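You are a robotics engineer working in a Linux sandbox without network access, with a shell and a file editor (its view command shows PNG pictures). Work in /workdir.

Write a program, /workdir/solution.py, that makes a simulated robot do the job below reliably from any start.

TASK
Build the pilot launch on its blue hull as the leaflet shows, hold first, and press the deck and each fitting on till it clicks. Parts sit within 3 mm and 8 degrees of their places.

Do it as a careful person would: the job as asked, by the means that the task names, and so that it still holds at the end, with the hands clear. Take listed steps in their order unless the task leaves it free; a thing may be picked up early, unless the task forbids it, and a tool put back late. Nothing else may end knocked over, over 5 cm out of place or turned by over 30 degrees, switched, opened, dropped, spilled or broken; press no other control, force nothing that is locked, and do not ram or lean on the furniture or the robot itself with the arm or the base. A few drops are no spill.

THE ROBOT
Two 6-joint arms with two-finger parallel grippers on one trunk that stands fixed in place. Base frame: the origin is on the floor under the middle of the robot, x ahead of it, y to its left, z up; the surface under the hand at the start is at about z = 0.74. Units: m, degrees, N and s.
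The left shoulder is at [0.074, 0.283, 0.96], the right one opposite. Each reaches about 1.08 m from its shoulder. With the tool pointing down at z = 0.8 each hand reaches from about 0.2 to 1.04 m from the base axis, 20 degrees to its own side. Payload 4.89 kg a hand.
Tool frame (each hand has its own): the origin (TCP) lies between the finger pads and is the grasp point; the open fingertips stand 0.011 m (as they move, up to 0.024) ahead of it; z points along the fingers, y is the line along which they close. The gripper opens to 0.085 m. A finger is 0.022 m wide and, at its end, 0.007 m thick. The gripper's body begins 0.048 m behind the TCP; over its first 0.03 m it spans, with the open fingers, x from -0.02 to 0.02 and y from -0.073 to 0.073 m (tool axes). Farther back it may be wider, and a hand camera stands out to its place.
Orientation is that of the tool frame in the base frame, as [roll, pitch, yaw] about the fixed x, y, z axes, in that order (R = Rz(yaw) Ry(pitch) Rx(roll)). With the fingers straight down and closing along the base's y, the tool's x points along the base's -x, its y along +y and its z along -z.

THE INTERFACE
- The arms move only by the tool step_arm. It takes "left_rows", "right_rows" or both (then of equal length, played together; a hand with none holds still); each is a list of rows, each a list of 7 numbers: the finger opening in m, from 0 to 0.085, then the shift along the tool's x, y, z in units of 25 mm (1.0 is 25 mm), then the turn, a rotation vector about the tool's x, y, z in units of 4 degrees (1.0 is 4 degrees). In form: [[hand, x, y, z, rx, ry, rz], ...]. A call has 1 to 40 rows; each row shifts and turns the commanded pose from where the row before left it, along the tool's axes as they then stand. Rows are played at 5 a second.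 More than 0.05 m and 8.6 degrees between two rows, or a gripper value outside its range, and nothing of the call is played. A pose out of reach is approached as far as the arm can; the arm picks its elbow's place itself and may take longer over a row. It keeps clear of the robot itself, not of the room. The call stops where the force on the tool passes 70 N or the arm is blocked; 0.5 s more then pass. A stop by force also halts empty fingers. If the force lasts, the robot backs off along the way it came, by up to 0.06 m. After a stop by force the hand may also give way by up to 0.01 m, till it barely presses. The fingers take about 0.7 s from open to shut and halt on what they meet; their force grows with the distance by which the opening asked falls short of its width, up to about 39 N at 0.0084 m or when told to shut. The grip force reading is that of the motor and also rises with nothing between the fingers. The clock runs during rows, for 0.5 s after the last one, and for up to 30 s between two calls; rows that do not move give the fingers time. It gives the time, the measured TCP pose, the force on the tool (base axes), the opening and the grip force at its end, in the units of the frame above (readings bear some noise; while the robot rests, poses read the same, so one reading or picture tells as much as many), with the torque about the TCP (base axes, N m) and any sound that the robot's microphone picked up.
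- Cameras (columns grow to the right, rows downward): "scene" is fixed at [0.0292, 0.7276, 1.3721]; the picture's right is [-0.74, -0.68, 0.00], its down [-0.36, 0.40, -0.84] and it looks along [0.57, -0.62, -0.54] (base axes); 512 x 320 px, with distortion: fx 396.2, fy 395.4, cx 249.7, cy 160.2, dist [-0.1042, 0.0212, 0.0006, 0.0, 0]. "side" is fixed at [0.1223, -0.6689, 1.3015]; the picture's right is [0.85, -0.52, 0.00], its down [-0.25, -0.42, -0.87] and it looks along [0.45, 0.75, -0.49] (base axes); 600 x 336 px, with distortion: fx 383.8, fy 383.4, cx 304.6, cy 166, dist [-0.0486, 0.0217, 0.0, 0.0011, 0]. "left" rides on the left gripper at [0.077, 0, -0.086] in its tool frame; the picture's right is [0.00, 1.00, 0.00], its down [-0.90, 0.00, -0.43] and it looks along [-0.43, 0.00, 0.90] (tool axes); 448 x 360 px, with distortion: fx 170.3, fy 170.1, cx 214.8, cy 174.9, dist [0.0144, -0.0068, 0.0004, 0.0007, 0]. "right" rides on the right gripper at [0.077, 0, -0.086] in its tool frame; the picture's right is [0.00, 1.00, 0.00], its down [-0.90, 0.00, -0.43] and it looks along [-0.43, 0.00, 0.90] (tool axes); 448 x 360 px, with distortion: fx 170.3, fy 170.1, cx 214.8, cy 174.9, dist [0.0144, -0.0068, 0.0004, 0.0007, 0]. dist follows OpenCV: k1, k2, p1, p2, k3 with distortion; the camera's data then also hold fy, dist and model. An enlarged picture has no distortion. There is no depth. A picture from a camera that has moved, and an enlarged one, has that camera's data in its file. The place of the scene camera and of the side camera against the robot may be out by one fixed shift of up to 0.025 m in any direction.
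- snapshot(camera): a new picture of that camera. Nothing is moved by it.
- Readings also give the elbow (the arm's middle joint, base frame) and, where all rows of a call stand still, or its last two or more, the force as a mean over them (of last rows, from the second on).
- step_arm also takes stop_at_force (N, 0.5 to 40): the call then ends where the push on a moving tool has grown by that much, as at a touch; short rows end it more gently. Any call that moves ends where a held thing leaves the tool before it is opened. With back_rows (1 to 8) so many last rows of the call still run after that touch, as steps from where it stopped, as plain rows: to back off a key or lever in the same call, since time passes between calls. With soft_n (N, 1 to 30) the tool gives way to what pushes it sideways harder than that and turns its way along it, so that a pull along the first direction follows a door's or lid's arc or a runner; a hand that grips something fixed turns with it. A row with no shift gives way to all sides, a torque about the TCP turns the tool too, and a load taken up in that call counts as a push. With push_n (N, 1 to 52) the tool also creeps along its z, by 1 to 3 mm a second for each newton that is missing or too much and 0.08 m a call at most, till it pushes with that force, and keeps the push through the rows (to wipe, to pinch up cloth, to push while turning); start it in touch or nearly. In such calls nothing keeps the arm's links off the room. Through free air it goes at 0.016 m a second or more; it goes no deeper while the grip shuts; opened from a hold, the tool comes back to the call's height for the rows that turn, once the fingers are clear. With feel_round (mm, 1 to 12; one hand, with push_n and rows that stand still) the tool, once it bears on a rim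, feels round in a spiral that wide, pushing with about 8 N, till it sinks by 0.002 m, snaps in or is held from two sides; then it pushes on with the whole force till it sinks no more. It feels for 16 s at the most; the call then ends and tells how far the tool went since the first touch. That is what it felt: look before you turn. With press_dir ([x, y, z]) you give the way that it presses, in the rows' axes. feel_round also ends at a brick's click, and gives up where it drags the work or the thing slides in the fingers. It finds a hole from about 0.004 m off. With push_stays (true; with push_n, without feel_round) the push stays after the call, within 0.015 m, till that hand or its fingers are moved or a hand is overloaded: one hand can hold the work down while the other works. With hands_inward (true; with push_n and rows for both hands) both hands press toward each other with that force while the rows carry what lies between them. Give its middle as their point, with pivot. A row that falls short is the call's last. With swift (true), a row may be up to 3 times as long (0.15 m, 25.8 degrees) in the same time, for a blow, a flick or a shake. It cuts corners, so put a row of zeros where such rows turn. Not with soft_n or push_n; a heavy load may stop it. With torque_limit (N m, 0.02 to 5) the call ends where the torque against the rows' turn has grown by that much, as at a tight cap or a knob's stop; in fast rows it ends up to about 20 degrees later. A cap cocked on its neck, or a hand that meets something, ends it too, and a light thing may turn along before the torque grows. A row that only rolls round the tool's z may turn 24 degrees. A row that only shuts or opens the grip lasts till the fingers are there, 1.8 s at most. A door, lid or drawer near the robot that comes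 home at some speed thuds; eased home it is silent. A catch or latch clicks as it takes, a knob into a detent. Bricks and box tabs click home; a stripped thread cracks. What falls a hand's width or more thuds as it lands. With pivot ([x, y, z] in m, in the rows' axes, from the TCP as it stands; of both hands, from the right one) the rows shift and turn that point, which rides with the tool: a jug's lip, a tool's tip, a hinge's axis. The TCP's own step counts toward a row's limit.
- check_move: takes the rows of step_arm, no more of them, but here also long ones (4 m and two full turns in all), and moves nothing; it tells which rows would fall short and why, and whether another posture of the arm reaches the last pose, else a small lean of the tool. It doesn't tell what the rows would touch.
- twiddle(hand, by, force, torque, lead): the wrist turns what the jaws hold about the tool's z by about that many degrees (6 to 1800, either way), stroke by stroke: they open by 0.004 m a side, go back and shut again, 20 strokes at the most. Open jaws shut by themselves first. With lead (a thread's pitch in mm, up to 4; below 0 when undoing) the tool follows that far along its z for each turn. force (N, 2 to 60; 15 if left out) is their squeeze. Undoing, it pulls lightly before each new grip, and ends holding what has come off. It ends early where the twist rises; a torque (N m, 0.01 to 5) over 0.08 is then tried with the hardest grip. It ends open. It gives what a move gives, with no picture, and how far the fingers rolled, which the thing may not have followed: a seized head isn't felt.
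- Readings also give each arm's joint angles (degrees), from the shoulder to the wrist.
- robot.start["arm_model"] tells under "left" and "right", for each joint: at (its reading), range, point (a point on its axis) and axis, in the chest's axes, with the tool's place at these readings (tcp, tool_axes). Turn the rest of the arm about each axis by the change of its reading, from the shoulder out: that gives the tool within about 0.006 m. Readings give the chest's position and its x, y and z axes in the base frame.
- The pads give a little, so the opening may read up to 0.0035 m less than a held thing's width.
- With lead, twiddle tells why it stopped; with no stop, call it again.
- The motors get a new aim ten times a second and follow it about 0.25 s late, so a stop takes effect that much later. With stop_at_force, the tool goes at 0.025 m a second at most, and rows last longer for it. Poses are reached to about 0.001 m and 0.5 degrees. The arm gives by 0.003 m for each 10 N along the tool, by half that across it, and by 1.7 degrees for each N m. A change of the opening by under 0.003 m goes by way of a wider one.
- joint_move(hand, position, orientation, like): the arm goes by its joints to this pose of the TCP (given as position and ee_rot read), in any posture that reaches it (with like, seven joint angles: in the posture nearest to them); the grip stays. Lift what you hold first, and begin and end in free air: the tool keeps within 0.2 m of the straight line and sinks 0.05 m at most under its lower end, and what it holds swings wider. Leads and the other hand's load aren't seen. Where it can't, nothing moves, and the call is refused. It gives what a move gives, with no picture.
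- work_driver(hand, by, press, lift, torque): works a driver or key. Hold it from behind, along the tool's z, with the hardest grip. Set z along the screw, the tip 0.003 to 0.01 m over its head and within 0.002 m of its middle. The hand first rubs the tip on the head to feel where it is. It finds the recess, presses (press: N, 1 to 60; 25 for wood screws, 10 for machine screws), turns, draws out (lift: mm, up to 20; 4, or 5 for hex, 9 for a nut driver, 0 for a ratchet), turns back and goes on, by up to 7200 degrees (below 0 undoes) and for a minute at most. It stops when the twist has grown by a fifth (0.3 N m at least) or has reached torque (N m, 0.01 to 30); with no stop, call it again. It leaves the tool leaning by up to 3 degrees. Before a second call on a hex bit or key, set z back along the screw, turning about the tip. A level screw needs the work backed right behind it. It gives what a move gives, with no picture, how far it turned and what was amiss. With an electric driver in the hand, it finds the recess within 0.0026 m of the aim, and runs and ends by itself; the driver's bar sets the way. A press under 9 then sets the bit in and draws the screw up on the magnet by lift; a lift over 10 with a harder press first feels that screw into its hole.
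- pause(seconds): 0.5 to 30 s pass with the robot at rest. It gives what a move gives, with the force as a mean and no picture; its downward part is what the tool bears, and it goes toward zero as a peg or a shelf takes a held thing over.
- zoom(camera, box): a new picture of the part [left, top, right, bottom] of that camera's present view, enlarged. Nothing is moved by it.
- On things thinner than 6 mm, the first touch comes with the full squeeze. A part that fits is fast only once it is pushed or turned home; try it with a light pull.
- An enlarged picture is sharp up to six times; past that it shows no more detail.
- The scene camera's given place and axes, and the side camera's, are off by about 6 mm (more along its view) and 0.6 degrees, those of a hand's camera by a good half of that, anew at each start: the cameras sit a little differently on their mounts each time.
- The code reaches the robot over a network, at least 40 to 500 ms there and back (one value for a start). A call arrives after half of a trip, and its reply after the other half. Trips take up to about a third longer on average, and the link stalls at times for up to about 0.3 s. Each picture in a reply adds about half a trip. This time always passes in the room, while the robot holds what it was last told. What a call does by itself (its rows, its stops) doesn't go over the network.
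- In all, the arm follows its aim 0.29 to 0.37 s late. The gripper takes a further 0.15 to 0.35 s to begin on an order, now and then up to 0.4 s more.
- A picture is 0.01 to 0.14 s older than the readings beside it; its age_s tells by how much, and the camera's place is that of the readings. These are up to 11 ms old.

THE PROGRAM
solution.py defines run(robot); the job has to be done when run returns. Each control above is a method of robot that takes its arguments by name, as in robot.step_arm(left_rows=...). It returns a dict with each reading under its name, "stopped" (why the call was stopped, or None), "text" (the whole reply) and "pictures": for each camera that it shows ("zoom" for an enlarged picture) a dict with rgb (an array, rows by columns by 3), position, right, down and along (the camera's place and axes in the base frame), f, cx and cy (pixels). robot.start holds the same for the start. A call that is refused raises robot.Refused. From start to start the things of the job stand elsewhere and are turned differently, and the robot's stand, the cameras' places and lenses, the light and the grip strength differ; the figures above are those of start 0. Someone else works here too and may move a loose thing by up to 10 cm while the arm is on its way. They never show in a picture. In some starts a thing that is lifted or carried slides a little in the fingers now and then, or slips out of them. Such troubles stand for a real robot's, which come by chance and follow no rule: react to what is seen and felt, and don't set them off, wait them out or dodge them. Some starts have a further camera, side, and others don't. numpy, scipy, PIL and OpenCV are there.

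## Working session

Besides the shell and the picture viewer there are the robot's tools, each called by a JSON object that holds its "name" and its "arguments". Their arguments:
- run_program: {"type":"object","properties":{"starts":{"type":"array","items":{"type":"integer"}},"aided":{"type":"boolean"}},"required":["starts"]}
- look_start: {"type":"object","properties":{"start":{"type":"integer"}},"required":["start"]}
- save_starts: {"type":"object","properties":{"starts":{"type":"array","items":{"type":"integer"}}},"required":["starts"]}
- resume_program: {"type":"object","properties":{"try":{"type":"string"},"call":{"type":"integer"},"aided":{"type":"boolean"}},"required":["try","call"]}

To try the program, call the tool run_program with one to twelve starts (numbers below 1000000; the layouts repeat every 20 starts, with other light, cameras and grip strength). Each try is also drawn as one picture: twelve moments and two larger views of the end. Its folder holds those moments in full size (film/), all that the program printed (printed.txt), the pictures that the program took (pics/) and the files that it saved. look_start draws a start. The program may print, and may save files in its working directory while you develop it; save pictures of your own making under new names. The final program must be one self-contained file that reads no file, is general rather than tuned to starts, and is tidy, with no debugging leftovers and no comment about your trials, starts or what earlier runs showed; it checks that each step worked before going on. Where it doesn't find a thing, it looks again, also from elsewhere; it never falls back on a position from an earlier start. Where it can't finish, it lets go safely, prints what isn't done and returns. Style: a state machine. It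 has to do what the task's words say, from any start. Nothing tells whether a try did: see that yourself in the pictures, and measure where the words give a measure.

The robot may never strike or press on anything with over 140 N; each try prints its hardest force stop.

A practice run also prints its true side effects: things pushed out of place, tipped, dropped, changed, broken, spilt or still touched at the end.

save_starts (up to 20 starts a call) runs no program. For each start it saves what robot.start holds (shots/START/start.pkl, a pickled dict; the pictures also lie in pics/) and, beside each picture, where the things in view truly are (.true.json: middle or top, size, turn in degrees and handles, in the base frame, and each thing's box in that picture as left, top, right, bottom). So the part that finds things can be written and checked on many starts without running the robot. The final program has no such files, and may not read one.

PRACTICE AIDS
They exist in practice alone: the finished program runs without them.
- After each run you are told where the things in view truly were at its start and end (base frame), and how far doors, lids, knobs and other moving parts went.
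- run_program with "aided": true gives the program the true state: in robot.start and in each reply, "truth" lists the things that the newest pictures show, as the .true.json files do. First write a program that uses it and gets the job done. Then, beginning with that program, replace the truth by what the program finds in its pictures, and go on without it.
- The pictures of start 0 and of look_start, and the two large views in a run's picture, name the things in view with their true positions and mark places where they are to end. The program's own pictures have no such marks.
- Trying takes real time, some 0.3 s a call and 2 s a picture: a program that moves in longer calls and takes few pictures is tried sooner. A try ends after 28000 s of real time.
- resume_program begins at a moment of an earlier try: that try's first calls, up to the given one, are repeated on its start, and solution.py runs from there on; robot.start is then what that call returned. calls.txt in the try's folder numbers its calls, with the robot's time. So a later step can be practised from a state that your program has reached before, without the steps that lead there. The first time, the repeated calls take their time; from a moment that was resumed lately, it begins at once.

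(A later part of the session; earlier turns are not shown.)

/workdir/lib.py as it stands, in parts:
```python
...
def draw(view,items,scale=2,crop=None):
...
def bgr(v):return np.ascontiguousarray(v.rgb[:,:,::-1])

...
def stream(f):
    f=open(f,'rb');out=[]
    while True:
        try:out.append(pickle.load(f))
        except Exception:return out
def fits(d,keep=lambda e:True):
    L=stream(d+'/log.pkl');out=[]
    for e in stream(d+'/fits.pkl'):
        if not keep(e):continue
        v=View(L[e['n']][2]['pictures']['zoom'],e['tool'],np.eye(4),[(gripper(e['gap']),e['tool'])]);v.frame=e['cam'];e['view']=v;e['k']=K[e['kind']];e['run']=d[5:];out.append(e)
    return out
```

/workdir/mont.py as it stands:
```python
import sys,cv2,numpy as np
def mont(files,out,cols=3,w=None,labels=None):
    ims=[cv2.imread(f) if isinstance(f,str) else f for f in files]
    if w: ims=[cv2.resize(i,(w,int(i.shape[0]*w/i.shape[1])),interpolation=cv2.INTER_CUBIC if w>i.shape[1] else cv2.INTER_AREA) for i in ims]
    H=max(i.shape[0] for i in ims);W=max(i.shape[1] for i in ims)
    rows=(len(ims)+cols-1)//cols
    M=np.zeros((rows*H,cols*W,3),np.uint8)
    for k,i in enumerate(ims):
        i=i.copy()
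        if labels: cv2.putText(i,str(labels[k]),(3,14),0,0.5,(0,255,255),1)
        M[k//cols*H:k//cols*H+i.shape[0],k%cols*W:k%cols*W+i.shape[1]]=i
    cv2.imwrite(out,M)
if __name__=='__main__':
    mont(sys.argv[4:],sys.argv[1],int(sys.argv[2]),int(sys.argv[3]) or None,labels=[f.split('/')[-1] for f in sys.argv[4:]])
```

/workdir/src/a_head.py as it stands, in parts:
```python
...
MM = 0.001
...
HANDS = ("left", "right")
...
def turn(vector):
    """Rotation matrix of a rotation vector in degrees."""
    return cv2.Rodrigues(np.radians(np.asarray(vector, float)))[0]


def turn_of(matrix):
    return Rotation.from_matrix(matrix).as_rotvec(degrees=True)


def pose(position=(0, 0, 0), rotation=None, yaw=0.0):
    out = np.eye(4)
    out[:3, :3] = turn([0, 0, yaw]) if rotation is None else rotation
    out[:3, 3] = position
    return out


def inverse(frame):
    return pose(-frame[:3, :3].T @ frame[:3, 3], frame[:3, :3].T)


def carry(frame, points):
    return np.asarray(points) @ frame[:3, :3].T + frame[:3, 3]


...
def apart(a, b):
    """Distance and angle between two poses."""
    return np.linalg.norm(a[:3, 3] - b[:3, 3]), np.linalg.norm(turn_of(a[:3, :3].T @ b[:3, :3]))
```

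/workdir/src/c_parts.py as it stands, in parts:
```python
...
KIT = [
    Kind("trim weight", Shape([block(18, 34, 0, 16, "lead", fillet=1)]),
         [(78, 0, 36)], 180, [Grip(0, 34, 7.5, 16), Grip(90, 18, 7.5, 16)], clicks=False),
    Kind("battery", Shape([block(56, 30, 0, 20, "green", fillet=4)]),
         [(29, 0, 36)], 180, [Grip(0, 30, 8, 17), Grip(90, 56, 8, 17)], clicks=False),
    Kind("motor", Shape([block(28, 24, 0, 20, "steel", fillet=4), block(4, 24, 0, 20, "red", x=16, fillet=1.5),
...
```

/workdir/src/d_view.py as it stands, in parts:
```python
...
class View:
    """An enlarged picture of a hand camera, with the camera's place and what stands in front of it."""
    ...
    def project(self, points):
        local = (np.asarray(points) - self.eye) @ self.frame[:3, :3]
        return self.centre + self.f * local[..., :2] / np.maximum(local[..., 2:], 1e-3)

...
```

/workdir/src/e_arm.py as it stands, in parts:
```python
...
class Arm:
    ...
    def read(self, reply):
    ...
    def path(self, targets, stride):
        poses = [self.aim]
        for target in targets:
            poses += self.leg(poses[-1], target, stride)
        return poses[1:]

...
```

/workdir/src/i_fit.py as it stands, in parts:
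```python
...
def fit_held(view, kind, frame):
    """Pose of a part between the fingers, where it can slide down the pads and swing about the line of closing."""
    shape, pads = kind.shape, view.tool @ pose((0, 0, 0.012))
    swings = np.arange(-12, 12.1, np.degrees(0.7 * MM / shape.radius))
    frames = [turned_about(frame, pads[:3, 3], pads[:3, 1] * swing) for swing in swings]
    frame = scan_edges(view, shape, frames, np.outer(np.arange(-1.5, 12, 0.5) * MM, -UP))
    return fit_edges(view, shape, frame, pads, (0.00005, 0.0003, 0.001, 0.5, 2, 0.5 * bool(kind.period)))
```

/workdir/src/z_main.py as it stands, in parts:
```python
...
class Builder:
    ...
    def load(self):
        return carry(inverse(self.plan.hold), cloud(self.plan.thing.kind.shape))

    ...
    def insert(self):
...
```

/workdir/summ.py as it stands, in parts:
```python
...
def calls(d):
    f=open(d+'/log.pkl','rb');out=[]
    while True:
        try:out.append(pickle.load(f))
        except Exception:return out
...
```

View /workdir/pics/m.png

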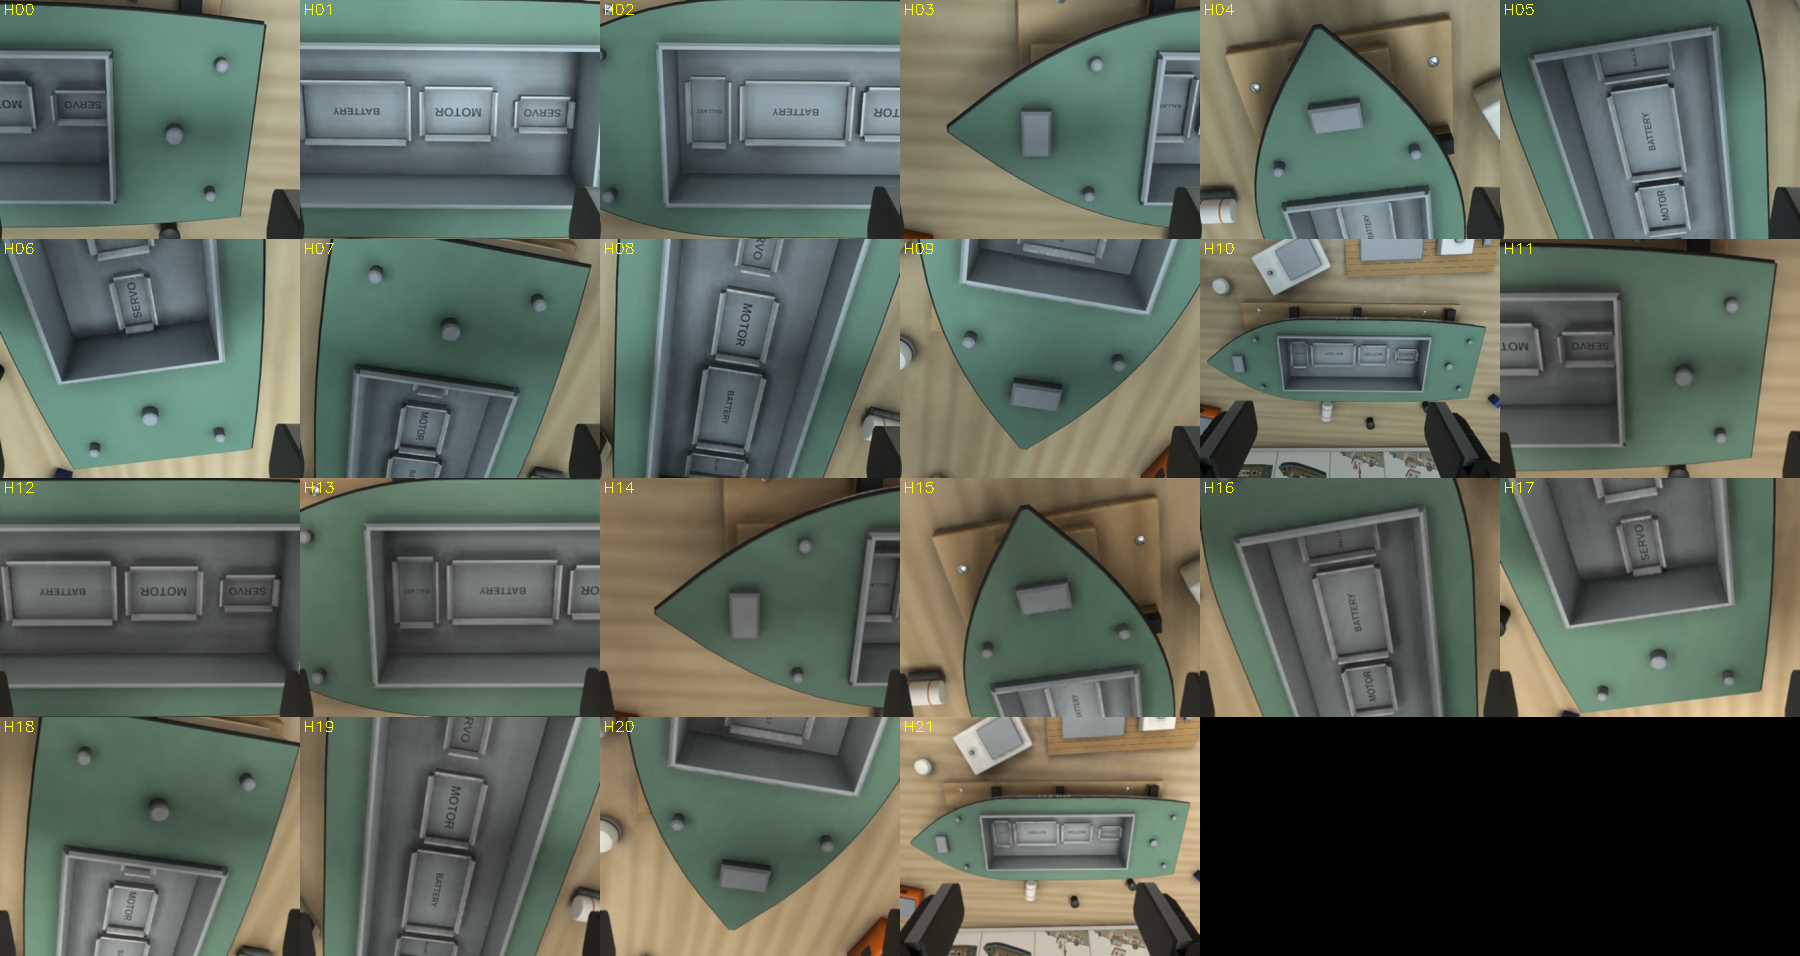

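```bash
cd /workdir && cat tb.py | head -40; python3 -c "
import pickle
print(pickle.load(open('mounts0.pkl','rb')));print(pickle.load(open('cal2.pkl','rb'))[0])
c=pickle.load(open('runs/006_start0/H01.pkl','rb'));print({k:v for k,v in c.items() if k!='rgb'});print(open('runs/006_start0/H01.rd').read() if 0 else pickle.load(open('runs/006_start0/H01.rd','rb')))"
```

```text
class T(Bot):
    def st(s,h,tag=''):
        r=s.last;extra=[l for l in r['text'].split('\n') if not l.startswith(('left_','right_','chest','time_s',h+' joints'))]
        print(tag,r['time_s'],s.H(h),r[h+'_ee_rot'],r.get(h+'_mean force',r[h+'_contact_force']),r[h+'_moment'],r[h+'_finger_gap'],r[h+'_grasp_force'],extra,[k for k in r if 'sound' in k or 'hear' in k])
    O={'left':np.array([0.6087,0.096,0.739]),'right':np.array([0.6101,0.0949,0.74])}
    def W(s,h,x,y,z): return s.O[h]+np.array([y,-x,z])/1000
    def H(s,h):
        d=(s.pose(h)[0]-s.O[h])*1000;return np.round([-d[1],d[0],d[2]],1)
    def raw(s,h,rows,**kw):
        s.last=s.r.step_arm(**{h+'_rows':[[s.gap[h] if len(r)==6 else r[0],*r[-6:]] for r in rows]},**kw);return s.last
    def z(s,h,name):
        s.raw(h,[[0]*6]);r=s.r.zoom(camera=h,box=[165,165,265,245]);s.save(name,r['pictures']['zoom']);pickle.dump(s.last,open(name+'.rd','wb'))
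    def pick(s,h,n,xy,yaw,w,zt):
        """zt: TCP height over table, mm"""
        z0=s.O[h][2];s.go(h,[*s.pose(h)[0][:2],0.97])
        s.go(h,[*xy,0.95],down(yaw),g=w+0.016);s.go(h,[*xy,z0+0.08],down(yaw));s.go(h,[*xy,z0+zt/1000],down(yaw),step=0.015)
        s.z(h,n+'_a');s.st(h,n+' at')
        s.gap[h]=0;s.raw(h,[[0]*6]*2);s.st(h,n+' shut');s.z(h,n+'_b')
        s.go(h,[*xy,0.95],down(yaw),step=0.02);s.z(h,n+'_c');s.st(h,n+' up')
    def hover(s,h,n,x,y,z,yaw,zt):
        s.go(h,s.W(h,x,y,210),down(yaw));s.go(h,s.W(h,x,y,z+zt+12),down(yaw),step=0.02);s.z(h,n+'_d');s.st(h,n+' hover; seat z %.1f'%(z+zt))
    def sink(s,h,n,fmax=30,N=14):
        s.raw(h,[[0,0,0.04,0,0,0]]*14,stop_at_force=4);s.st(h,' touch')
        for k in range(N):
            r=s.raw(h,[[0,0,0.06,0,0,0],[0]*6,[0]*6]);s.st(h,' step')
            if r[h+'_mean force'][2]>fmax or 'click' in r['text']:break
    def leave(s,h,n,w):
        s.raw(h,[[0,0,-0.08,0,0,0]]);s.z(h,n+'_e')
        s.gap[h]=w+0.01;s.raw(h,[[0]*6]*2);s.go(h,s.pose(h)[0]+[0,0,0.06],step=0.02);s.z(h,n+'_f');s.st(h,' left')
{'left': array([[ 9.99946601e-01,  1.56547377e-03,  1.02149510e-02,
        -8.42019466e-04],
       [-1.66051866e-03,  9.99955351e-01,  9.30265006e-03,
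        -4.51178817e-03],
       [-1.01999319e-02, -9.31911542e-03,  9.99904553e-01,
        -6.85938208e-03],
       [ 0.00000000e+00,  0.00000000e+00,  0.00000000e+00,
         1.00000000e+00]]), 'right': array([[ 9.99867855e-01,  9.28972569e-03,  1.33407093e-02,
         2.37459766e-03],
       [-9.19421705e-03,  9.99931791e-01, -7.20276326e-03,
         7.17187390e-04],
       [-1.34067110e-02,  7.07915407e-03,  9.99885066e-01,
        -7.48790852e-03],
       [ 0.00000000e+00,  0.00000000e+00,  0.00000000e+00,
         1.00000000e+00]])}
(array([[ 4.40803238e-04,  9.99999903e-01,  1.76365279e-08,
         6.10017158e-01],
       [-9.99999903e-01,  4.40803238e-04, -1.56715845e-10,
         9.50333854e-02],
       [-1.64490069e-10, -1.76364571e-08,  1.00000000e+00,
         7.39877998e-01],
       [ 0.00000000e+00,  0.00000000e+00,  0.00000000e+00,
         1.00000000e+00]]), [array([[ 9.99988670e-01, -3.26050213e-03,  3.46840426e-03,
         7.27486534e-04],
       [ 3.27383235e-03,  9.99987250e-01, -3.84462010e-03,
        -1.30094928e-03],
       [-3.45582465e-03,  3.85593152e-03,  9.99986594e-01,
        -3.48916176e-03],
       [ 0.00000000e+00,  0.00000000e+00,  0.00000000e+00,
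         1.00000000e+00]]), array([[ 9.99921423e-01,  8.03757265e-03,  9.62003315e-03,
         3.18084580e-03],
       [-7.97133422e-03,  9.99944394e-01, -6.90411835e-03,
         8.15222267e-04],
       [-9.67499057e-03,  6.82689135e-03,  9.99929892e-01,
        -3.80190847e-03],
       [ 0.00000000e+00,  0.00000000e+00,  0.00000000e+00,
         1.00000000e+00]])])
{'position': array([0.5586, 0.1155, 0.9925]), 'right': array([ 7.0e-04,  1.0e+00, -2.4e-03]), 'down': array([ 0.9663, -0.    ,  0.2575]), 'along': array([ 0.2575, -0.0024, -0.9663]), 'f': 592.9, 'cx': 226.9, 'cy': 180.6, 'age_s': 0.076}
{'stopped': None, 'text': 'time_s: 68.7\nleft_position: [0.4487, 0.5994, 1.0496]\nleft_ee_rot: [180.0, 0.0, -180.0]\nleft_contact_force: [0.2, -0.4, -0.8]\nleft_mean force: [0.05, 0.1, -0.31]\nleft_moment: [0.01, -0.03, -0.01]\nleft_finger_gap: 0.0851\nleft_grasp_force: 0.1\nleft_joint angles: [-43.0, -10.3, 0.0, 113.0, 102.7, 90.0, -43.0]\nleft_elbow: [0.0107, 0.3597, 1.3772]\nright_position: [0.6182, 0.1153, 0.8937]\nright_ee_rot: [-179.9, -10.5, -180.0]\nright_contact_force: [0.2, -0.7, -0.3]\nright_mean force: [-0.08, -0.2, 0.16]\nright_moment: [0.0, 0.01, 0.0]\nright_finger_gap: 0.085\nright_grasp_force: 0.0\nright_joint angles: [32.1, 48.1, 0.0, 56.1, 95.2, 84.5, 31.7]\nright_elbow: [0.325, -0.2451, 1.2396]\nchest position: [-0.0, -0.0001, 0.9602]\nchest axes: [[1.0, 0.0, 0.0], [0.0, 1.0, 0.0], [0.0, 0.0, 1.0]]', 'time_s': 68.7, 'left_position': [0.4487, 0.5994, 1.0496], 'left_ee_rot': [180.0, 0.0, -180.0], 'left_contact_force': [0.2, -0.4, -0.8], 'left_mean force': [0.05, 0.1, -0.31], 'left_moment': [0.01, -0.03, -0.01], 'left_finger_gap': 0.0851, 'left_grasp_force': 0.1, 'left_joint angles': [-43.0, -10.3, 0.0, 113.0, 102.7, 90.0, -43.0], 'left_elbow': [0.0107, 0.3597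, 1.3772], 'right_position': [0.6182, 0.1153, 0.8937], 'right_ee_rot': [-179.9, -10.5, -180.0], 'right_contact_force': [0.2, -0.7, -0.3], 'right_mean force': [-0.08, -0.2, 0.16], 'right_moment': [0.0, 0.01, 0.0], 'right_finger_gap': 0.085, 'right_grasp_force': 0.0, 'right_joint angles': [32.1, 48.1, 0.0, 56.1, 95.2, 84.5, 31.7], 'right_elbow': [0.325, -0.2451, 1.2396], 'chest position': [-0.0, -0.0001, 0.9602], 'chest axes': [[1.0, 0.0, 0.0], [0.0, 1.0, 0.0], [0.0, 0.0, 1.0]], 'pictures': {}}
```

```bash
cd /workdir && cat > t5.py <<'EOF'
from lib import *
hull,mounts=pickle.load(open('cal2.pkl','rb'))[0]
ims=[]
for n,h in(('H01','right'),('H02','right'),('H12','left'),('H13','left')):
    c=pickle.load(open(f'runs/006_start0/{n}.pkl','rb'));r=pickle.load(open(f'runs/006_start0/{n}.rd','rb'))
    tool=pose(r[h+'_position'],Rotation.from_euler('xyz',r[h+'_ee_rot'],degrees=True).as_matrix())
    v=View(c,tool,mounts[HANDS.index(h)])
    S=9;X,Y=np.meshgrid(np.arange(-100,100,1/S),np.arange(26,-26,-1/S))
    P=carry(hull,np.stack([X,Y,0*X+36+6],-1)*MM)
    im=cv2.remap(bgr(v),v.project(P).astype(np.float32),None,cv2.INTER_CUBIC)
    im=cv2.convertScaleAbs(im,alpha=1.7)
    for k in KIT[:4]:
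        x0=k.seats[0][0];lo,hi=k.shape.low*1e3,k.shape.high*1e3
        if k.name=='motor':lo[0]=-18
        cv2.rectangle(im,(int((x0+lo[0]+100)*S),int((26-hi[1])*S)),(int((x0+hi[0]+100)*S),int((26-lo[1])*S)),(255,0,255),1)
    print(n,carry(inverse(hull),v.eye)*1e3)
    ims.append(im)
mont(ims,'pics/m.png',1)
EOF
python3 t5.py
```

```text
H01 [-23.6271 -52.0406 256.2919]
H02 [ 56.8726 -52.7761 257.8919]
H12 [-20.7723 -53.5272 257.6558]
H13 [ 59.3274 -54.2625 256.1558]
```

View /workdir/pics/m.png

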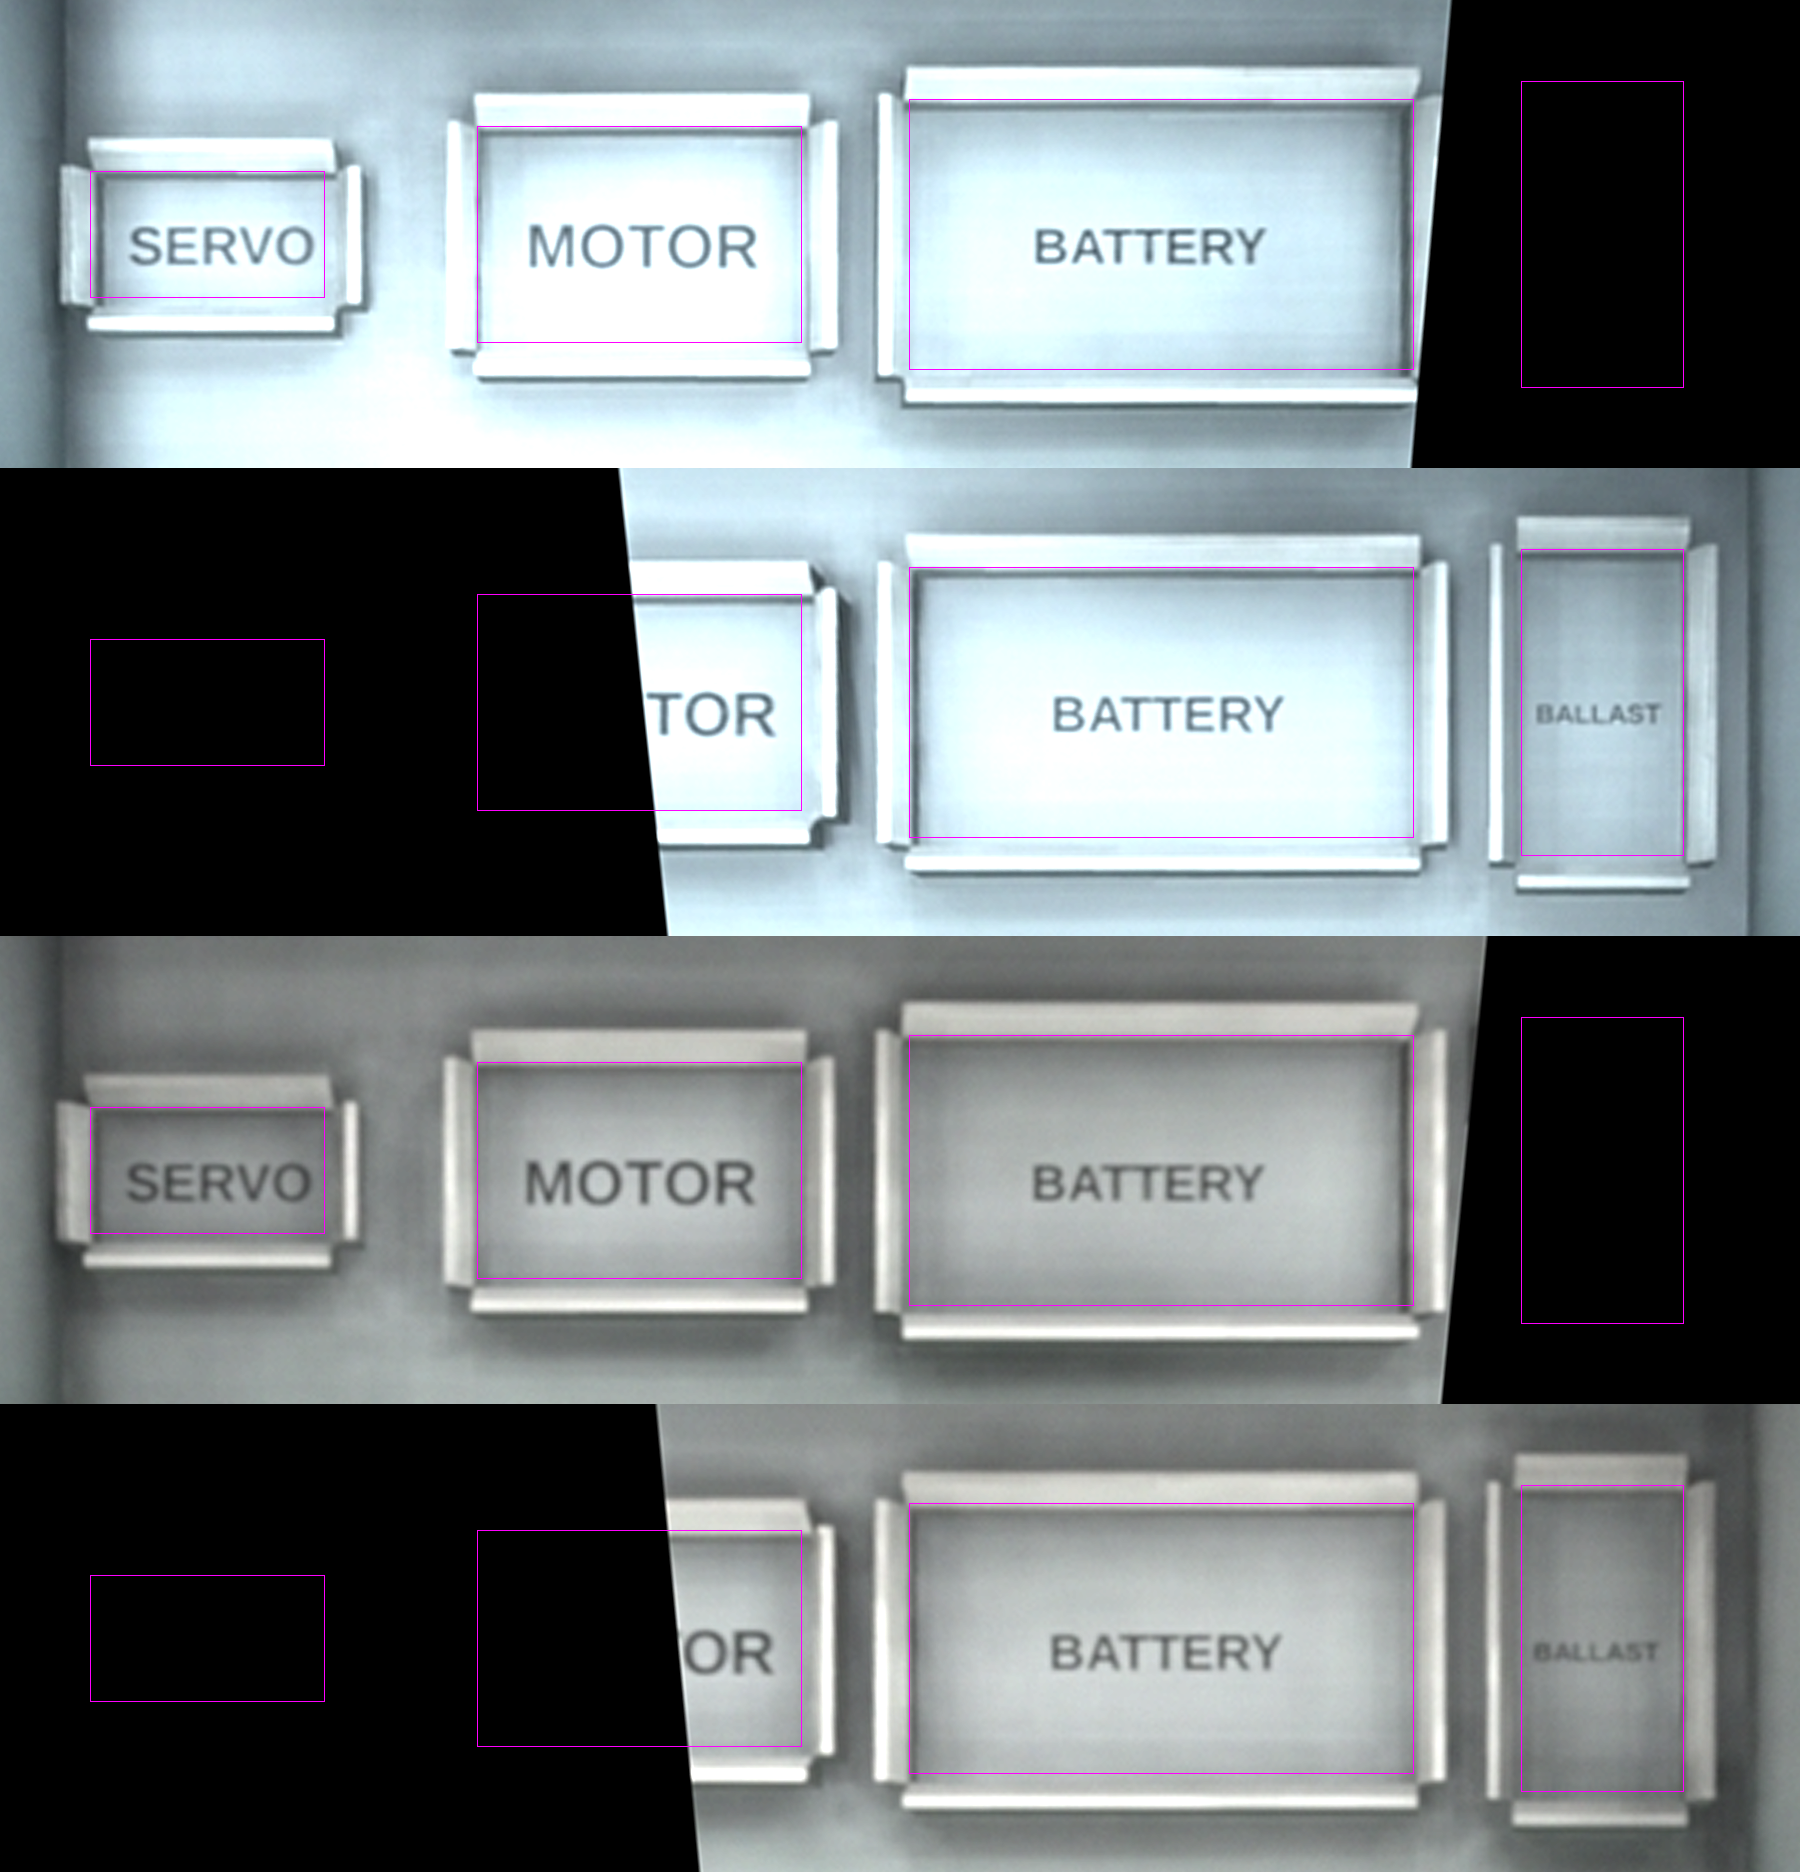

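```bash
cd /workdir && cat > t6.py <<'EOF'
from lib import *
def T(r,h):return pose(r[h+'_position'],Rotation.from_euler('xyz',r[h+'_ee_rot'],degrees=True).as_matrix())
import collections
for d in sys.argv[1:]:
    L=stream(d+'/log.pkl');C={h:T(L[0][2],h) for h in HANDS};E={h:[] for h in HANDS};texts=collections.Counter()
    for n,(name,kw,r) in enumerate(L):
        if name!='step_arm':continue
        h='left' if 'left_rows' in kw else 'right';P=[C[h]]
        for row in kw[h+'_rows']:P.append(P[-1]@pose(np.array(row[1:4])*.025,turn(np.array(row[4:])*4)))
        m=T(r,h);tag=''
        x=[l for l in r['text'].split('\n') if 'commanded' in l]
        if x:texts[x[0].split('):')[-1]]+=1
        if x and 'measured one' in x[0]:C[h]=m;tag='M'
        elif x:
            C[h]=P[-1].copy();C[h][2,3]=m[2,3];tag='L'
        else:C[h]=P[-1]
        e=(m[:3,3]-C[h][:3,3])*1e3;a=turn_of(m[:3,:3]@C[h][:3,:3].T)
        E[h].append((n,tag,len(P)-1,e,a,m[:3,3]))
    print(d,texts)
    for h in HANDS:
        X=np.array([np.r_[e[3],e[4]] for e in E[h]]);print(h,'mean',X.mean(0).round(2),'sd',X.std(0).round(2))
        for c in np.array_split(X,8):print('    ',c.mean(0).round(2),c.std(0).round(2))
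    if d==sys.argv[1]:
        for e in E['left'][20:60]:print(e[0],e[1],e[2],e[3].round(1),e[4].round(2),e[5].round(3))
EOF
python3 t6.py runs/012_start15 runs/012_start0
```

```text
runs/012_start15 Counter({" the force on the tool changed by as much as was asked; the commanded pose now lies on the row's line, as far along as the tool got": 16, ' it sank and bears again, or is held from two sides; the commanded pose is now the measured one': 4})
left mean [-0.17 -0.32 -0.13  0.    0.04  0.07] sd [1.15 0.78 0.78 0.15 0.14 0.17]
     [ 0.57 -0.45  0.34 -0.05  0.06  0.03] [0.8  0.62 1.02 0.12 0.11 0.12]
     [-0.33 -0.36 -0.4  -0.03  0.07  0.01] [0.8  0.63 0.38 0.08 0.11 0.15]
     [ 0.23  0.04 -0.55 -0.02  0.12  0.01] [0.57 0.44 0.54 0.13 0.11 0.13]
     [ 0.16 -0.08 -0.34  0.06 -0.02  0.07] [0.56 0.53 0.83 0.18 0.1  0.13]
     [ 0.5   0.51  0.64  0.08  0.05 -0.07] [0.67 0.4  0.52 0.17 0.13 0.14]
     [-0.05 -0.06  0.03 -0.    0.05  0.05] [0.71 0.69 0.4  0.14 0.15 0.13]
     [-0.39 -0.81 -0.13 -0.01  0.03  0.12] [0.4  0.56 0.58 0.11 0.14 0.15]
     [-2.05 -1.36 -0.65  0.01 -0.06  0.32] [1.63 0.58 0.74 0.16 0.16 0.11]
right mean [-0.22  1.32 -0.41  0.56 -0.22 -0.05] sd [1.18 1.45 2.29 0.31 0.18 0.17]
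     [ 0.68 -0.04  1.13  0.18 -0.08 -0.11] [0.79 0.71 1.23 0.22 0.13 0.2 ]
     [ 1.83 -0.25  1.47  0.14 -0.09 -0.19] [0.47 0.61 0.85 0.22 0.11 0.13]
     [-0.67  2.26  1.14  0.41 -0.32  0.07] [0.77 1.07 1.45 0.16 0.12 0.15]
     [-1.18  2.26 -0.44  0.66 -0.15 -0.11] [0.63 0.92 1.39 0.11 0.13 0.13]
     [-1.28  1.83 -1.22  0.75 -0.16 -0.03] [0.59 0.73 1.89 0.12 0.2  0.14]
     [-0.74  2.24 -1.63  0.73 -0.22 -0.05] [0.44 1.47 1.84 0.11 0.11 0.13]
     [-0.68  1.21 -1.57  0.79 -0.35 -0.08] [0.56 1.24 2.23 0.15 0.13 0.16]
     [ 0.15  1.2  -2.29  0.87 -0.41  0.11] [0.59 1.55 2.93 0.15 0.11 0.11]
95  3 [ 0.9 -0.3  1.4] [-0.36  0.08 -0.1 ] [ 0.61  -0.031  0.819]
96  3 [ 0.3 -0.1  1.2] [0.04 0.28 0.12] [ 0.61  -0.032  0.819]
97  3 [ 0.9 -0.7  1.3] [ 0.14 -0.12 -0.15] [ 0.611 -0.032  0.819]
98 L 16 [ 1.1 -0.4  0. ] [ 0.14 -0.12 -0.15] [ 0.611 -0.032  0.814]
99 M 8 [0. 0. 0.] [0. 0. 0.] [ 0.609 -0.034  0.809]
100  1 [ 0.1  0.1 -1.9] [-0.1   0.1   0.08] [ 0.609 -0.034  0.81 ]
101  2 [ 0.   0.1 -0.3] [-0.1   0.1   0.08] [ 0.609 -0.034  0.811]
102  6 [ 0.2 -0.4  0.3] [-0.1   0.1   0.08] [ 0.609 -0.035  0.848]
103  8 [ 0.1 -0.3  0.2] [-0.1   0.1  -0.04] [ 0.61  -0.075  0.879]
105  26 [ 0.2 -1.2 -0. ] [0.  0.  0.1] [0.41  0.41  0.846]
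107  5 [-1.5 -1.3 -0.1] [ 0.    0.   -0.05] [0.409 0.412 0.795]
108  3 [-1.3 -0.4 -0.4] [ 0.   0.  -0.1] [0.411 0.414 0.795]
109  6 [-1.5 -0.5 -0.3] [ 0.   0.  -0.1] [0.411 0.414 0.771]
110  3 [-0.8 -0.8  0.1] [ 0.    0.   -0.15] [0.412 0.413 0.772]
111  3 [-1.3 -1.4 -0.8] [0.  0.  0.3] [0.41  0.412 0.77 ]
112  3 [-2.1 -1.1 -0.5] [0.   0.   0.26] [0.41  0.413 0.772]
113  3 [-1.  -1.1 -0.4] [0.   0.   0.21] [0.412 0.413 0.771]
115  2 [-1.  -1.  -0.3] [0.   0.   0.21] [0.412 0.413 0.772]
116  25 [ 0.7 -0.  -1.1] [-0.1   0.2   0.16] [0.61  0.014 0.845]
118  7 [ 0.3  0.4 -0.3] [-0.1   0.2   0.16] [0.61  0.015 0.818]
119  3 [ 0.2  1.3 -0.4] [ 0.   -0.1   0.12] [0.61  0.014 0.818]
120  3 [-0.4  0.7 -0.9] [-0.1   0.1   0.08] [0.609 0.013 0.817]
121  3 [-1.2  0.1 -0.4] [-0.2   0.3   0.03] [0.609 0.013 0.818]
122  3 [-0.8 -0.3 -0.3] [-0.1   0.   -0.01] [0.61  0.013 0.818]
123 L 16 [-0.8  0.   0. ] [-0.1   0.1  -0.01] [0.61  0.014 0.812]
124 M 8 [0. 0. 0.] [0. 0. 0.] [0.611 0.013 0.808]
125  1 [-0.1  0.  -0.8] [-0.1  0.1 -0. ] [0.611 0.013 0.81 ]
126  2 [ 0.   0.  -0.7] [-0.1  0.1 -0. ] [0.611 0.013 0.81 ]
127  6 [ 0.5  0.5 -0.7] [-0.1  0.1 -0. ] [0.612 0.014 0.85 ]
128  8 [-0.  -1.2  0. ] [0.1 0.2 0. ] [ 0.61  -0.027  0.88 ]
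130  17 [-0.2 -0.4  0.3] [-0.06  0.13  0.  ] [0.453 0.247 0.847]
132  5 [ 1.2 -0.7 -0.5] [-0.02  0.32 -0.25] [0.456 0.248 0.795]
133  3 [ 1.1 -0.7  0.5] [ 0.15  0.17 -0.  ] [0.455 0.249 0.797]
134  6 [-0.1 -0.2 -0.3] [ 0.15  0.17 -0.  ] [0.454 0.249 0.771]
135  3 [-0.  -0.2 -1.1] [-0.15 -0.17 -0.25] [0.455 0.249 0.771]
136  3 [ 0.1 -0.2 -0.8] [-0.17  0.15 -0.  ] [0.455 0.249 0.772]
137  3 [ 0.2 -0.3 -0.6] [-0.    0.   -0.25] [0.455 0.249 0.772]
139  2 [ 0.2 -0.3 -0.6] [-0.    0.   -0.25] [0.455 0.249 0.772]
140  17 [ 0.1  0.5 -0.4] [-0.2  0.3 -0.2] [0.611 0.075 0.846]
142  3 [ 0.3  0.5 -0.1] [-0.2   0.1  -0.14] [0.61  0.074 0.846]
runs/012_start0 Counter({" the force on the tool changed by as much as was asked; the commanded pose now lies on the row's line, as far along as the tool got": 20, ' it sank and bears again, or is held from two sides; the commanded pose is now the measured one': 1, ' the held thing left the tool; the commanded pose is now the measured one': 1})
left mean [-0.67  0.57  0.03 -0.   -0.    0.16] sd [2.18 1.23 0.64 0.13 0.18 0.58]
     [ 0.36 -0.35  0.57 -0.04 -0.02  0.09] [0.49 0.38 0.63 0.1  0.11 0.13]
     [ 0.4  -0.62 -0.16 -0.06 -0.02 -0.  ] [0.36 0.48 0.38 0.07 0.15 0.16]
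     [ 0.47 -0.17  0.11 -0.05  0.01  0.01] [0.42 0.5  0.8  0.09 0.1  0.1 ]
     [-0.58  0.33  0.19  0.04  0.08 -0.11] [0.41 0.52 0.57 0.14 0.16 0.14]
     [-0.84  1.09  0.03 -0.07 -0.   -0.25] [0.69 0.56 0.41 0.13 0.13 0.14]
     [-3.02  1.83 -0.11  0.14  0.1  -0.24] [1.89 0.43 0.78 0.09 0.21 0.12]
     [-2.75  1.66 -0.23  0.09  0.03  0.56] [2.13 1.61 0.45 0.15 0.19 0.83]
     [ 0.5   0.84 -0.18 -0.09 -0.2   1.28] [3.84 1.53 0.53 0.07 0.19 0.17]
right mean [ 2.13  2.01 -0.93  0.45 -0.21  0.27] sd [1.76 1.5  1.82 0.3  0.23 0.44]
     [ 0.82  0.92  0.65  0.03 -0.05 -0.08] [0.88 0.62 0.73 0.11 0.15 0.13]
     [ 1.62  0.4   0.72  0.   -0.05 -0.07] [0.39 0.45 0.54 0.2  0.15 0.13]
     [ 2.82  1.82 -0.05  0.42 -0.08  0.12] [1.01 1.17 1.41 0.2  0.11 0.11]
     [ 2.23  2.77 -1.67  0.62 -0.24  0.02] [0.41 0.86 1.55 0.06 0.13 0.07]
     [ 2.17  3.04 -1.2   0.55 -0.11 -0.03] [0.35 0.76 1.53 0.07 0.1  0.1 ]
     [ 1.57  2.67 -2.57  0.64 -0.13  0.42] [0.57 1.27 1.74 0.13 0.11 0.46]
     [ 1.7   1.41 -1.37  0.68 -0.39  0.91] [1.57 0.49 1.13 0.12 0.2  0.14]
     [ 4.18  3.14 -2.03  0.66 -0.62  0.89] [3.54 2.32 2.02 0.21 0.02 0.11]
```

```bash
cd /workdir && cat > t6.py <<'EOF'
from lib import *
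def T(r,h):return pose(r[h+'_position'],Rotation.from_euler('xyz',r[h+'_ee_rot'],degrees=True).as_matrix())
pairs=[];S=[];V=[]
for d in sys.argv[1:]:
    L=stream(d+'/log.pkl');M={h:T(L[0][2],h) for h in HANDS};prev=None
    for n,(name,kw,r) in enumerate(L):
        if name!='step_arm':continue
        h='left' if 'left_rows' in kw else 'right';P=M[h]
        for row in kw[h+'_rows']:P=P@pose(np.array(row[1:4])*.025,turn(np.array(row[4:])*4))
        m=T(r,h);size=apart(P,M[h])[0];e=(m[:3,3]-P[:3,3])*1e3;step=(P[:3,3]-M[h][:3,3])*1e3
        M={k:T(r,k) for k in HANDS}
        ok=not r['stopped'] and 'push_n' not in kw and 0.0002<size<.06 and np.linalg.norm(r[h+'_contact_force'])<1.5
        if ok:
            if prev is not None:pairs.append((prev,e))
            (S if size<.004 else V).append(np.r_[step,e])
        prev=e if ok else None
A=np.array(pairs);print(len(A),[np.corrcoef(A[:,0,k],A[:,1,k])[0,1].round(2) for k in range(3)],A[:,1].std(0))
S=np.array(S);V=np.array(V);print('small',len(S),S[:,3:].mean(0),S[:,3:].std(0),[np.corrcoef(S[:,k],S[:,3+k])[0,1].round(2) for k in range(3)])
for nm,W in(('down',V[V[:,2]<-4]),('up',V[V[:,2]>4])):print(nm,len(W),W[:,3:].mean(0),W[:,3:].std(0))
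EOF
python3 t6.py runs/012_start15 runs/012_start0; python3 - <<'EOF'
import sys;sys.path.insert(0,'/workdir')
from summ import calls
L=calls('/workdir/runs/012_start15')
for n in range(372,396):
    if L[n][0]=='step_arm':print(n,L[n][2]['left_position'],L[n][2]['left_ee_rot'],L[n][2]['left_joint angles'])
EOF
```

```text
327 [np.float64(-0.21), np.float64(-0.35), np.float64(-0.28)] [0.47   0.4754 0.5092]
small 271 [ 0.015  -0.0179 -0.0168] [0.4354 0.4143 0.4491] [np.float64(0.25), np.float64(0.3), np.float64(0.18)]
down 125 [0.0135 0.0183 0.0016] [0.6467 0.6025 0.6418]
up 68 [-0.0648 -0.0192 -0.0296] [0.5461 0.6503 0.6988]
372 [0.4768, -0.0838, 0.7994] [180.0, -0.2, 127.3] [38.6, 35.9, 0.0, 96.1, 131.8, 90.1, -14.1]
373 [0.478, -0.0831, 0.8008] [-179.9, 0.3, 127.8] [38.4, 35.7, 0.0, 96.4, 132.4, 89.8, -13.8]
374 [0.478, -0.0832, 0.8007] [-180.0, -0.2, 127.3] [38.5, 35.9, 0.0, 96.0, 131.7, 90.1, -14.2]
375 [0.4767, -0.0836, 0.7699] [-180.0, -0.2, 127.3] [38.6, 38.7, 0.0, 96.8, 135.3, 90.1, -14.1]
376 [0.4782, -0.0842, 0.7699] [-180.0, -0.2, 127.3] [38.5, 38.8, 0.0, 96.5, 135.2, 90.1, -14.1]
377 [0.4777, -0.0831, 0.7699] [-179.9, 0.3, 127.8] [38.4, 38.6, 0.0, 97.2, 136.0, 89.8, -13.8]
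378 [0.4777, -0.0832, 0.7709] [179.5, -0.1, 127.3] [38.7, 38.6, 0.0, 96.8, 135.5, 90.5, -14.0]
379 [0.4778, -0.0843, 0.7698] [-179.8, 0.3, 127.3] [38.4, 38.7, 0.0, 97.0, 135.9, 89.7, -14.3]
381 [0.4777, -0.0843, 0.7698] [-179.8, 0.3, 127.3] [38.4, 38.7, 0.0, 97.0, 135.9, 89.7, -14.3]
382 [0.6084, 0.1302, 0.8806] [-179.9, -0.3, 90.1] [15.5, 25.5, 0.0, 98.8, 124.1, 90.3, -74.4]
384 [0.6096, 0.1274, 0.881] [179.9, 0.2, 90.1] [15.5, 25.6, 0.0, 98.7, 124.4, 89.9, -74.4]
385 [0.611, 0.129, 0.8808] [179.9, 0.2, 90.1] [15.4, 25.7, 0.0, 98.6, 124.4, 89.9, -74.5]
386 [0.6102, 0.1284, 0.8806] [-179.9, -0.3, 90.1] [15.6, 25.7, 0.0, 98.4, 123.9, 90.3, -74.3]
387 [0.6093, 0.128, 0.8612] [-179.9, -0.3, 90.1] [15.6, 27.2, 0.0, 99.5, 126.5, 90.2, -74.3]
388 [0.6103, 0.1294, 0.8602] [179.9, 0.2, 90.1] [15.3, 27.2, 0.0, 99.9, 127.2, 89.8, -74.6]
389 [0.6098, 0.1279, 0.8601] [-179.9, -0.3, 90.1] [15.6, 27.3, 0.0, 99.5, 126.7, 90.2, -74.3]
390 [0.6106, 0.1284, 0.8609] [179.9, 0.2, 89.6] [15.4, 27.2, 0.0, 99.7, 127.0, 89.8, -75.0]
391 [0.6096, 0.1278, 0.8611] [-179.8, -0.2, 90.2] [15.6, 27.3, 0.0, 99.4, 126.5, 90.2, -74.2]
392 [0.6096, 0.1282, 0.8499] [-179.8, 0.2, 90.3] [15.4, 28.1, 0.0, 100.1, 128.1, 89.7, -74.3]
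393 [0.6097, 0.1282, 0.8499] [-179.8, 0.2, 90.3] [15.4, 28.1, 0.0, 100.1, 128.1, 89.7, -74.3]
394 [0.6097, 0.1282, 0.8499] [-179.8, 0.2, 90.3] [15.4, 28.1, 0.0, 100.1, 128.1, 89.7, -74.3]
395 [0.6103, 0.1285, 0.895] [-179.8, 0.2, 90.3] [15.4, 24.6, 0.0, 97.6, 122.1, 89.7, -74.4]
```

```bash
cd /workdir && cat > t7.py <<'EOF'
from lib import *
RUNS=['runs/012_start0','runs/012_start15','runs/012_start7','runs/014_start15','runs/014_start20']
S={};ims=[]
for d in RUNS:
    for e in fits(d,lambda e:e['fn']=='fit_held'):
        k,v=e['k'],e['view'];m=fit_held(v,k,e['frame'])
        dd=(carry(m.frame,k.shape.middle)-carry(e['frame'],k.shape.middle))*1e3;a=turn_of(m.frame[:3,:3]@e['frame'][:3,:3].T)@v.tool[:3,:3]
        S.setdefault(k.name,[]).append('z%+.1f p%+.1f %.2f|'%(dd[2],a[1],m.met))
        if abs(a[1])>2.5 or abs(dd[2])>1.5:ims.append(draw(v,[(k.shape,m.frame)],1))
for k,o in S.items():print('%-12s'%k,*o)
mont(ims,'pics/m.png',4,448)
EOF
python3 t7.py
```

```text
trim weight  z+0.1 p+3.0 0.96| z-3.6 p+3.8 0.69| z-1.4 p-8.4 0.38| z-1.5 p-10.0 0.37| z-1.5 p-10.2 0.38|
battery      z+0.9 p+2.9 0.77| z-0.2 p-0.4 0.88|
motor        z+1.5 p+2.5 0.61| z-0.8 p+1.1 0.78|
servo        z+0.5 p-0.4 0.93| z-0.4 p-0.0 0.86|
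deck         z-5.3 p+0.2 0.64| z+0.8 p+0.4 0.79| z-0.9 p-0.1 0.79| z+0.5 p-0.1 0.66|
bollard      z-0.2 p+0.7 0.76| z+0.3 p+0.3 0.76| z+0.2 p+0.7 0.78| z+0.3 p+0.6 0.78| z+0.2 p+1.3 0.77| z+0.3 p+3.3 0.65| z-0.1 p+1.0 0.68| z+1.0 p+0.3 0.68|
winch        z-3.0 p-1.9 0.80| z+0.4 p-1.1 0.88|
towing post  z-0.1 p+0.3 0.73| z+1.3 p+1.1 0.59|
life raft    z+0.3 p+0.5 0.85| z+0.3 p+1.0 0.89| z+0.3 p+1.2 0.96| z+0.2 p+0.9 0.95| z-0.4 p+0.3 0.80| z+0.4 p+1.3 0.93|
cabin        z-0.1 p+0.3 0.86| z+0.2 p-0.4 0.83| z-0.1 p-0.5 0.78| z-2.3 p+3.8 0.84|
smoke stack  z-0.1 p-0.5 0.83| z+0.4 p-0.5 0.81|
vent         z-0.6 p+0.1 0.93| z+0.6 p-0.3 0.83|
wheelhouse   z+0.1 p+0.2 0.75| z+0.3 p-0.2 0.79| z-0.1 p-0.3 0.83| z+0.3 p-0.1 0.91|
roof         z-0.4 p+1.0 0.71| z-2.0 p+1.4 0.71| z-0.9 p+0.7 0.70| z-0.3 p+0.4 0.68| z-0.2 p+1.0 0.69|
radar dome   z-0.3 p+1.3 0.94| z-0.0 p+1.4 0.95|
mast         z+0.1 p+0.6 0.68| z-0.3 p+0.7 0.72|
```

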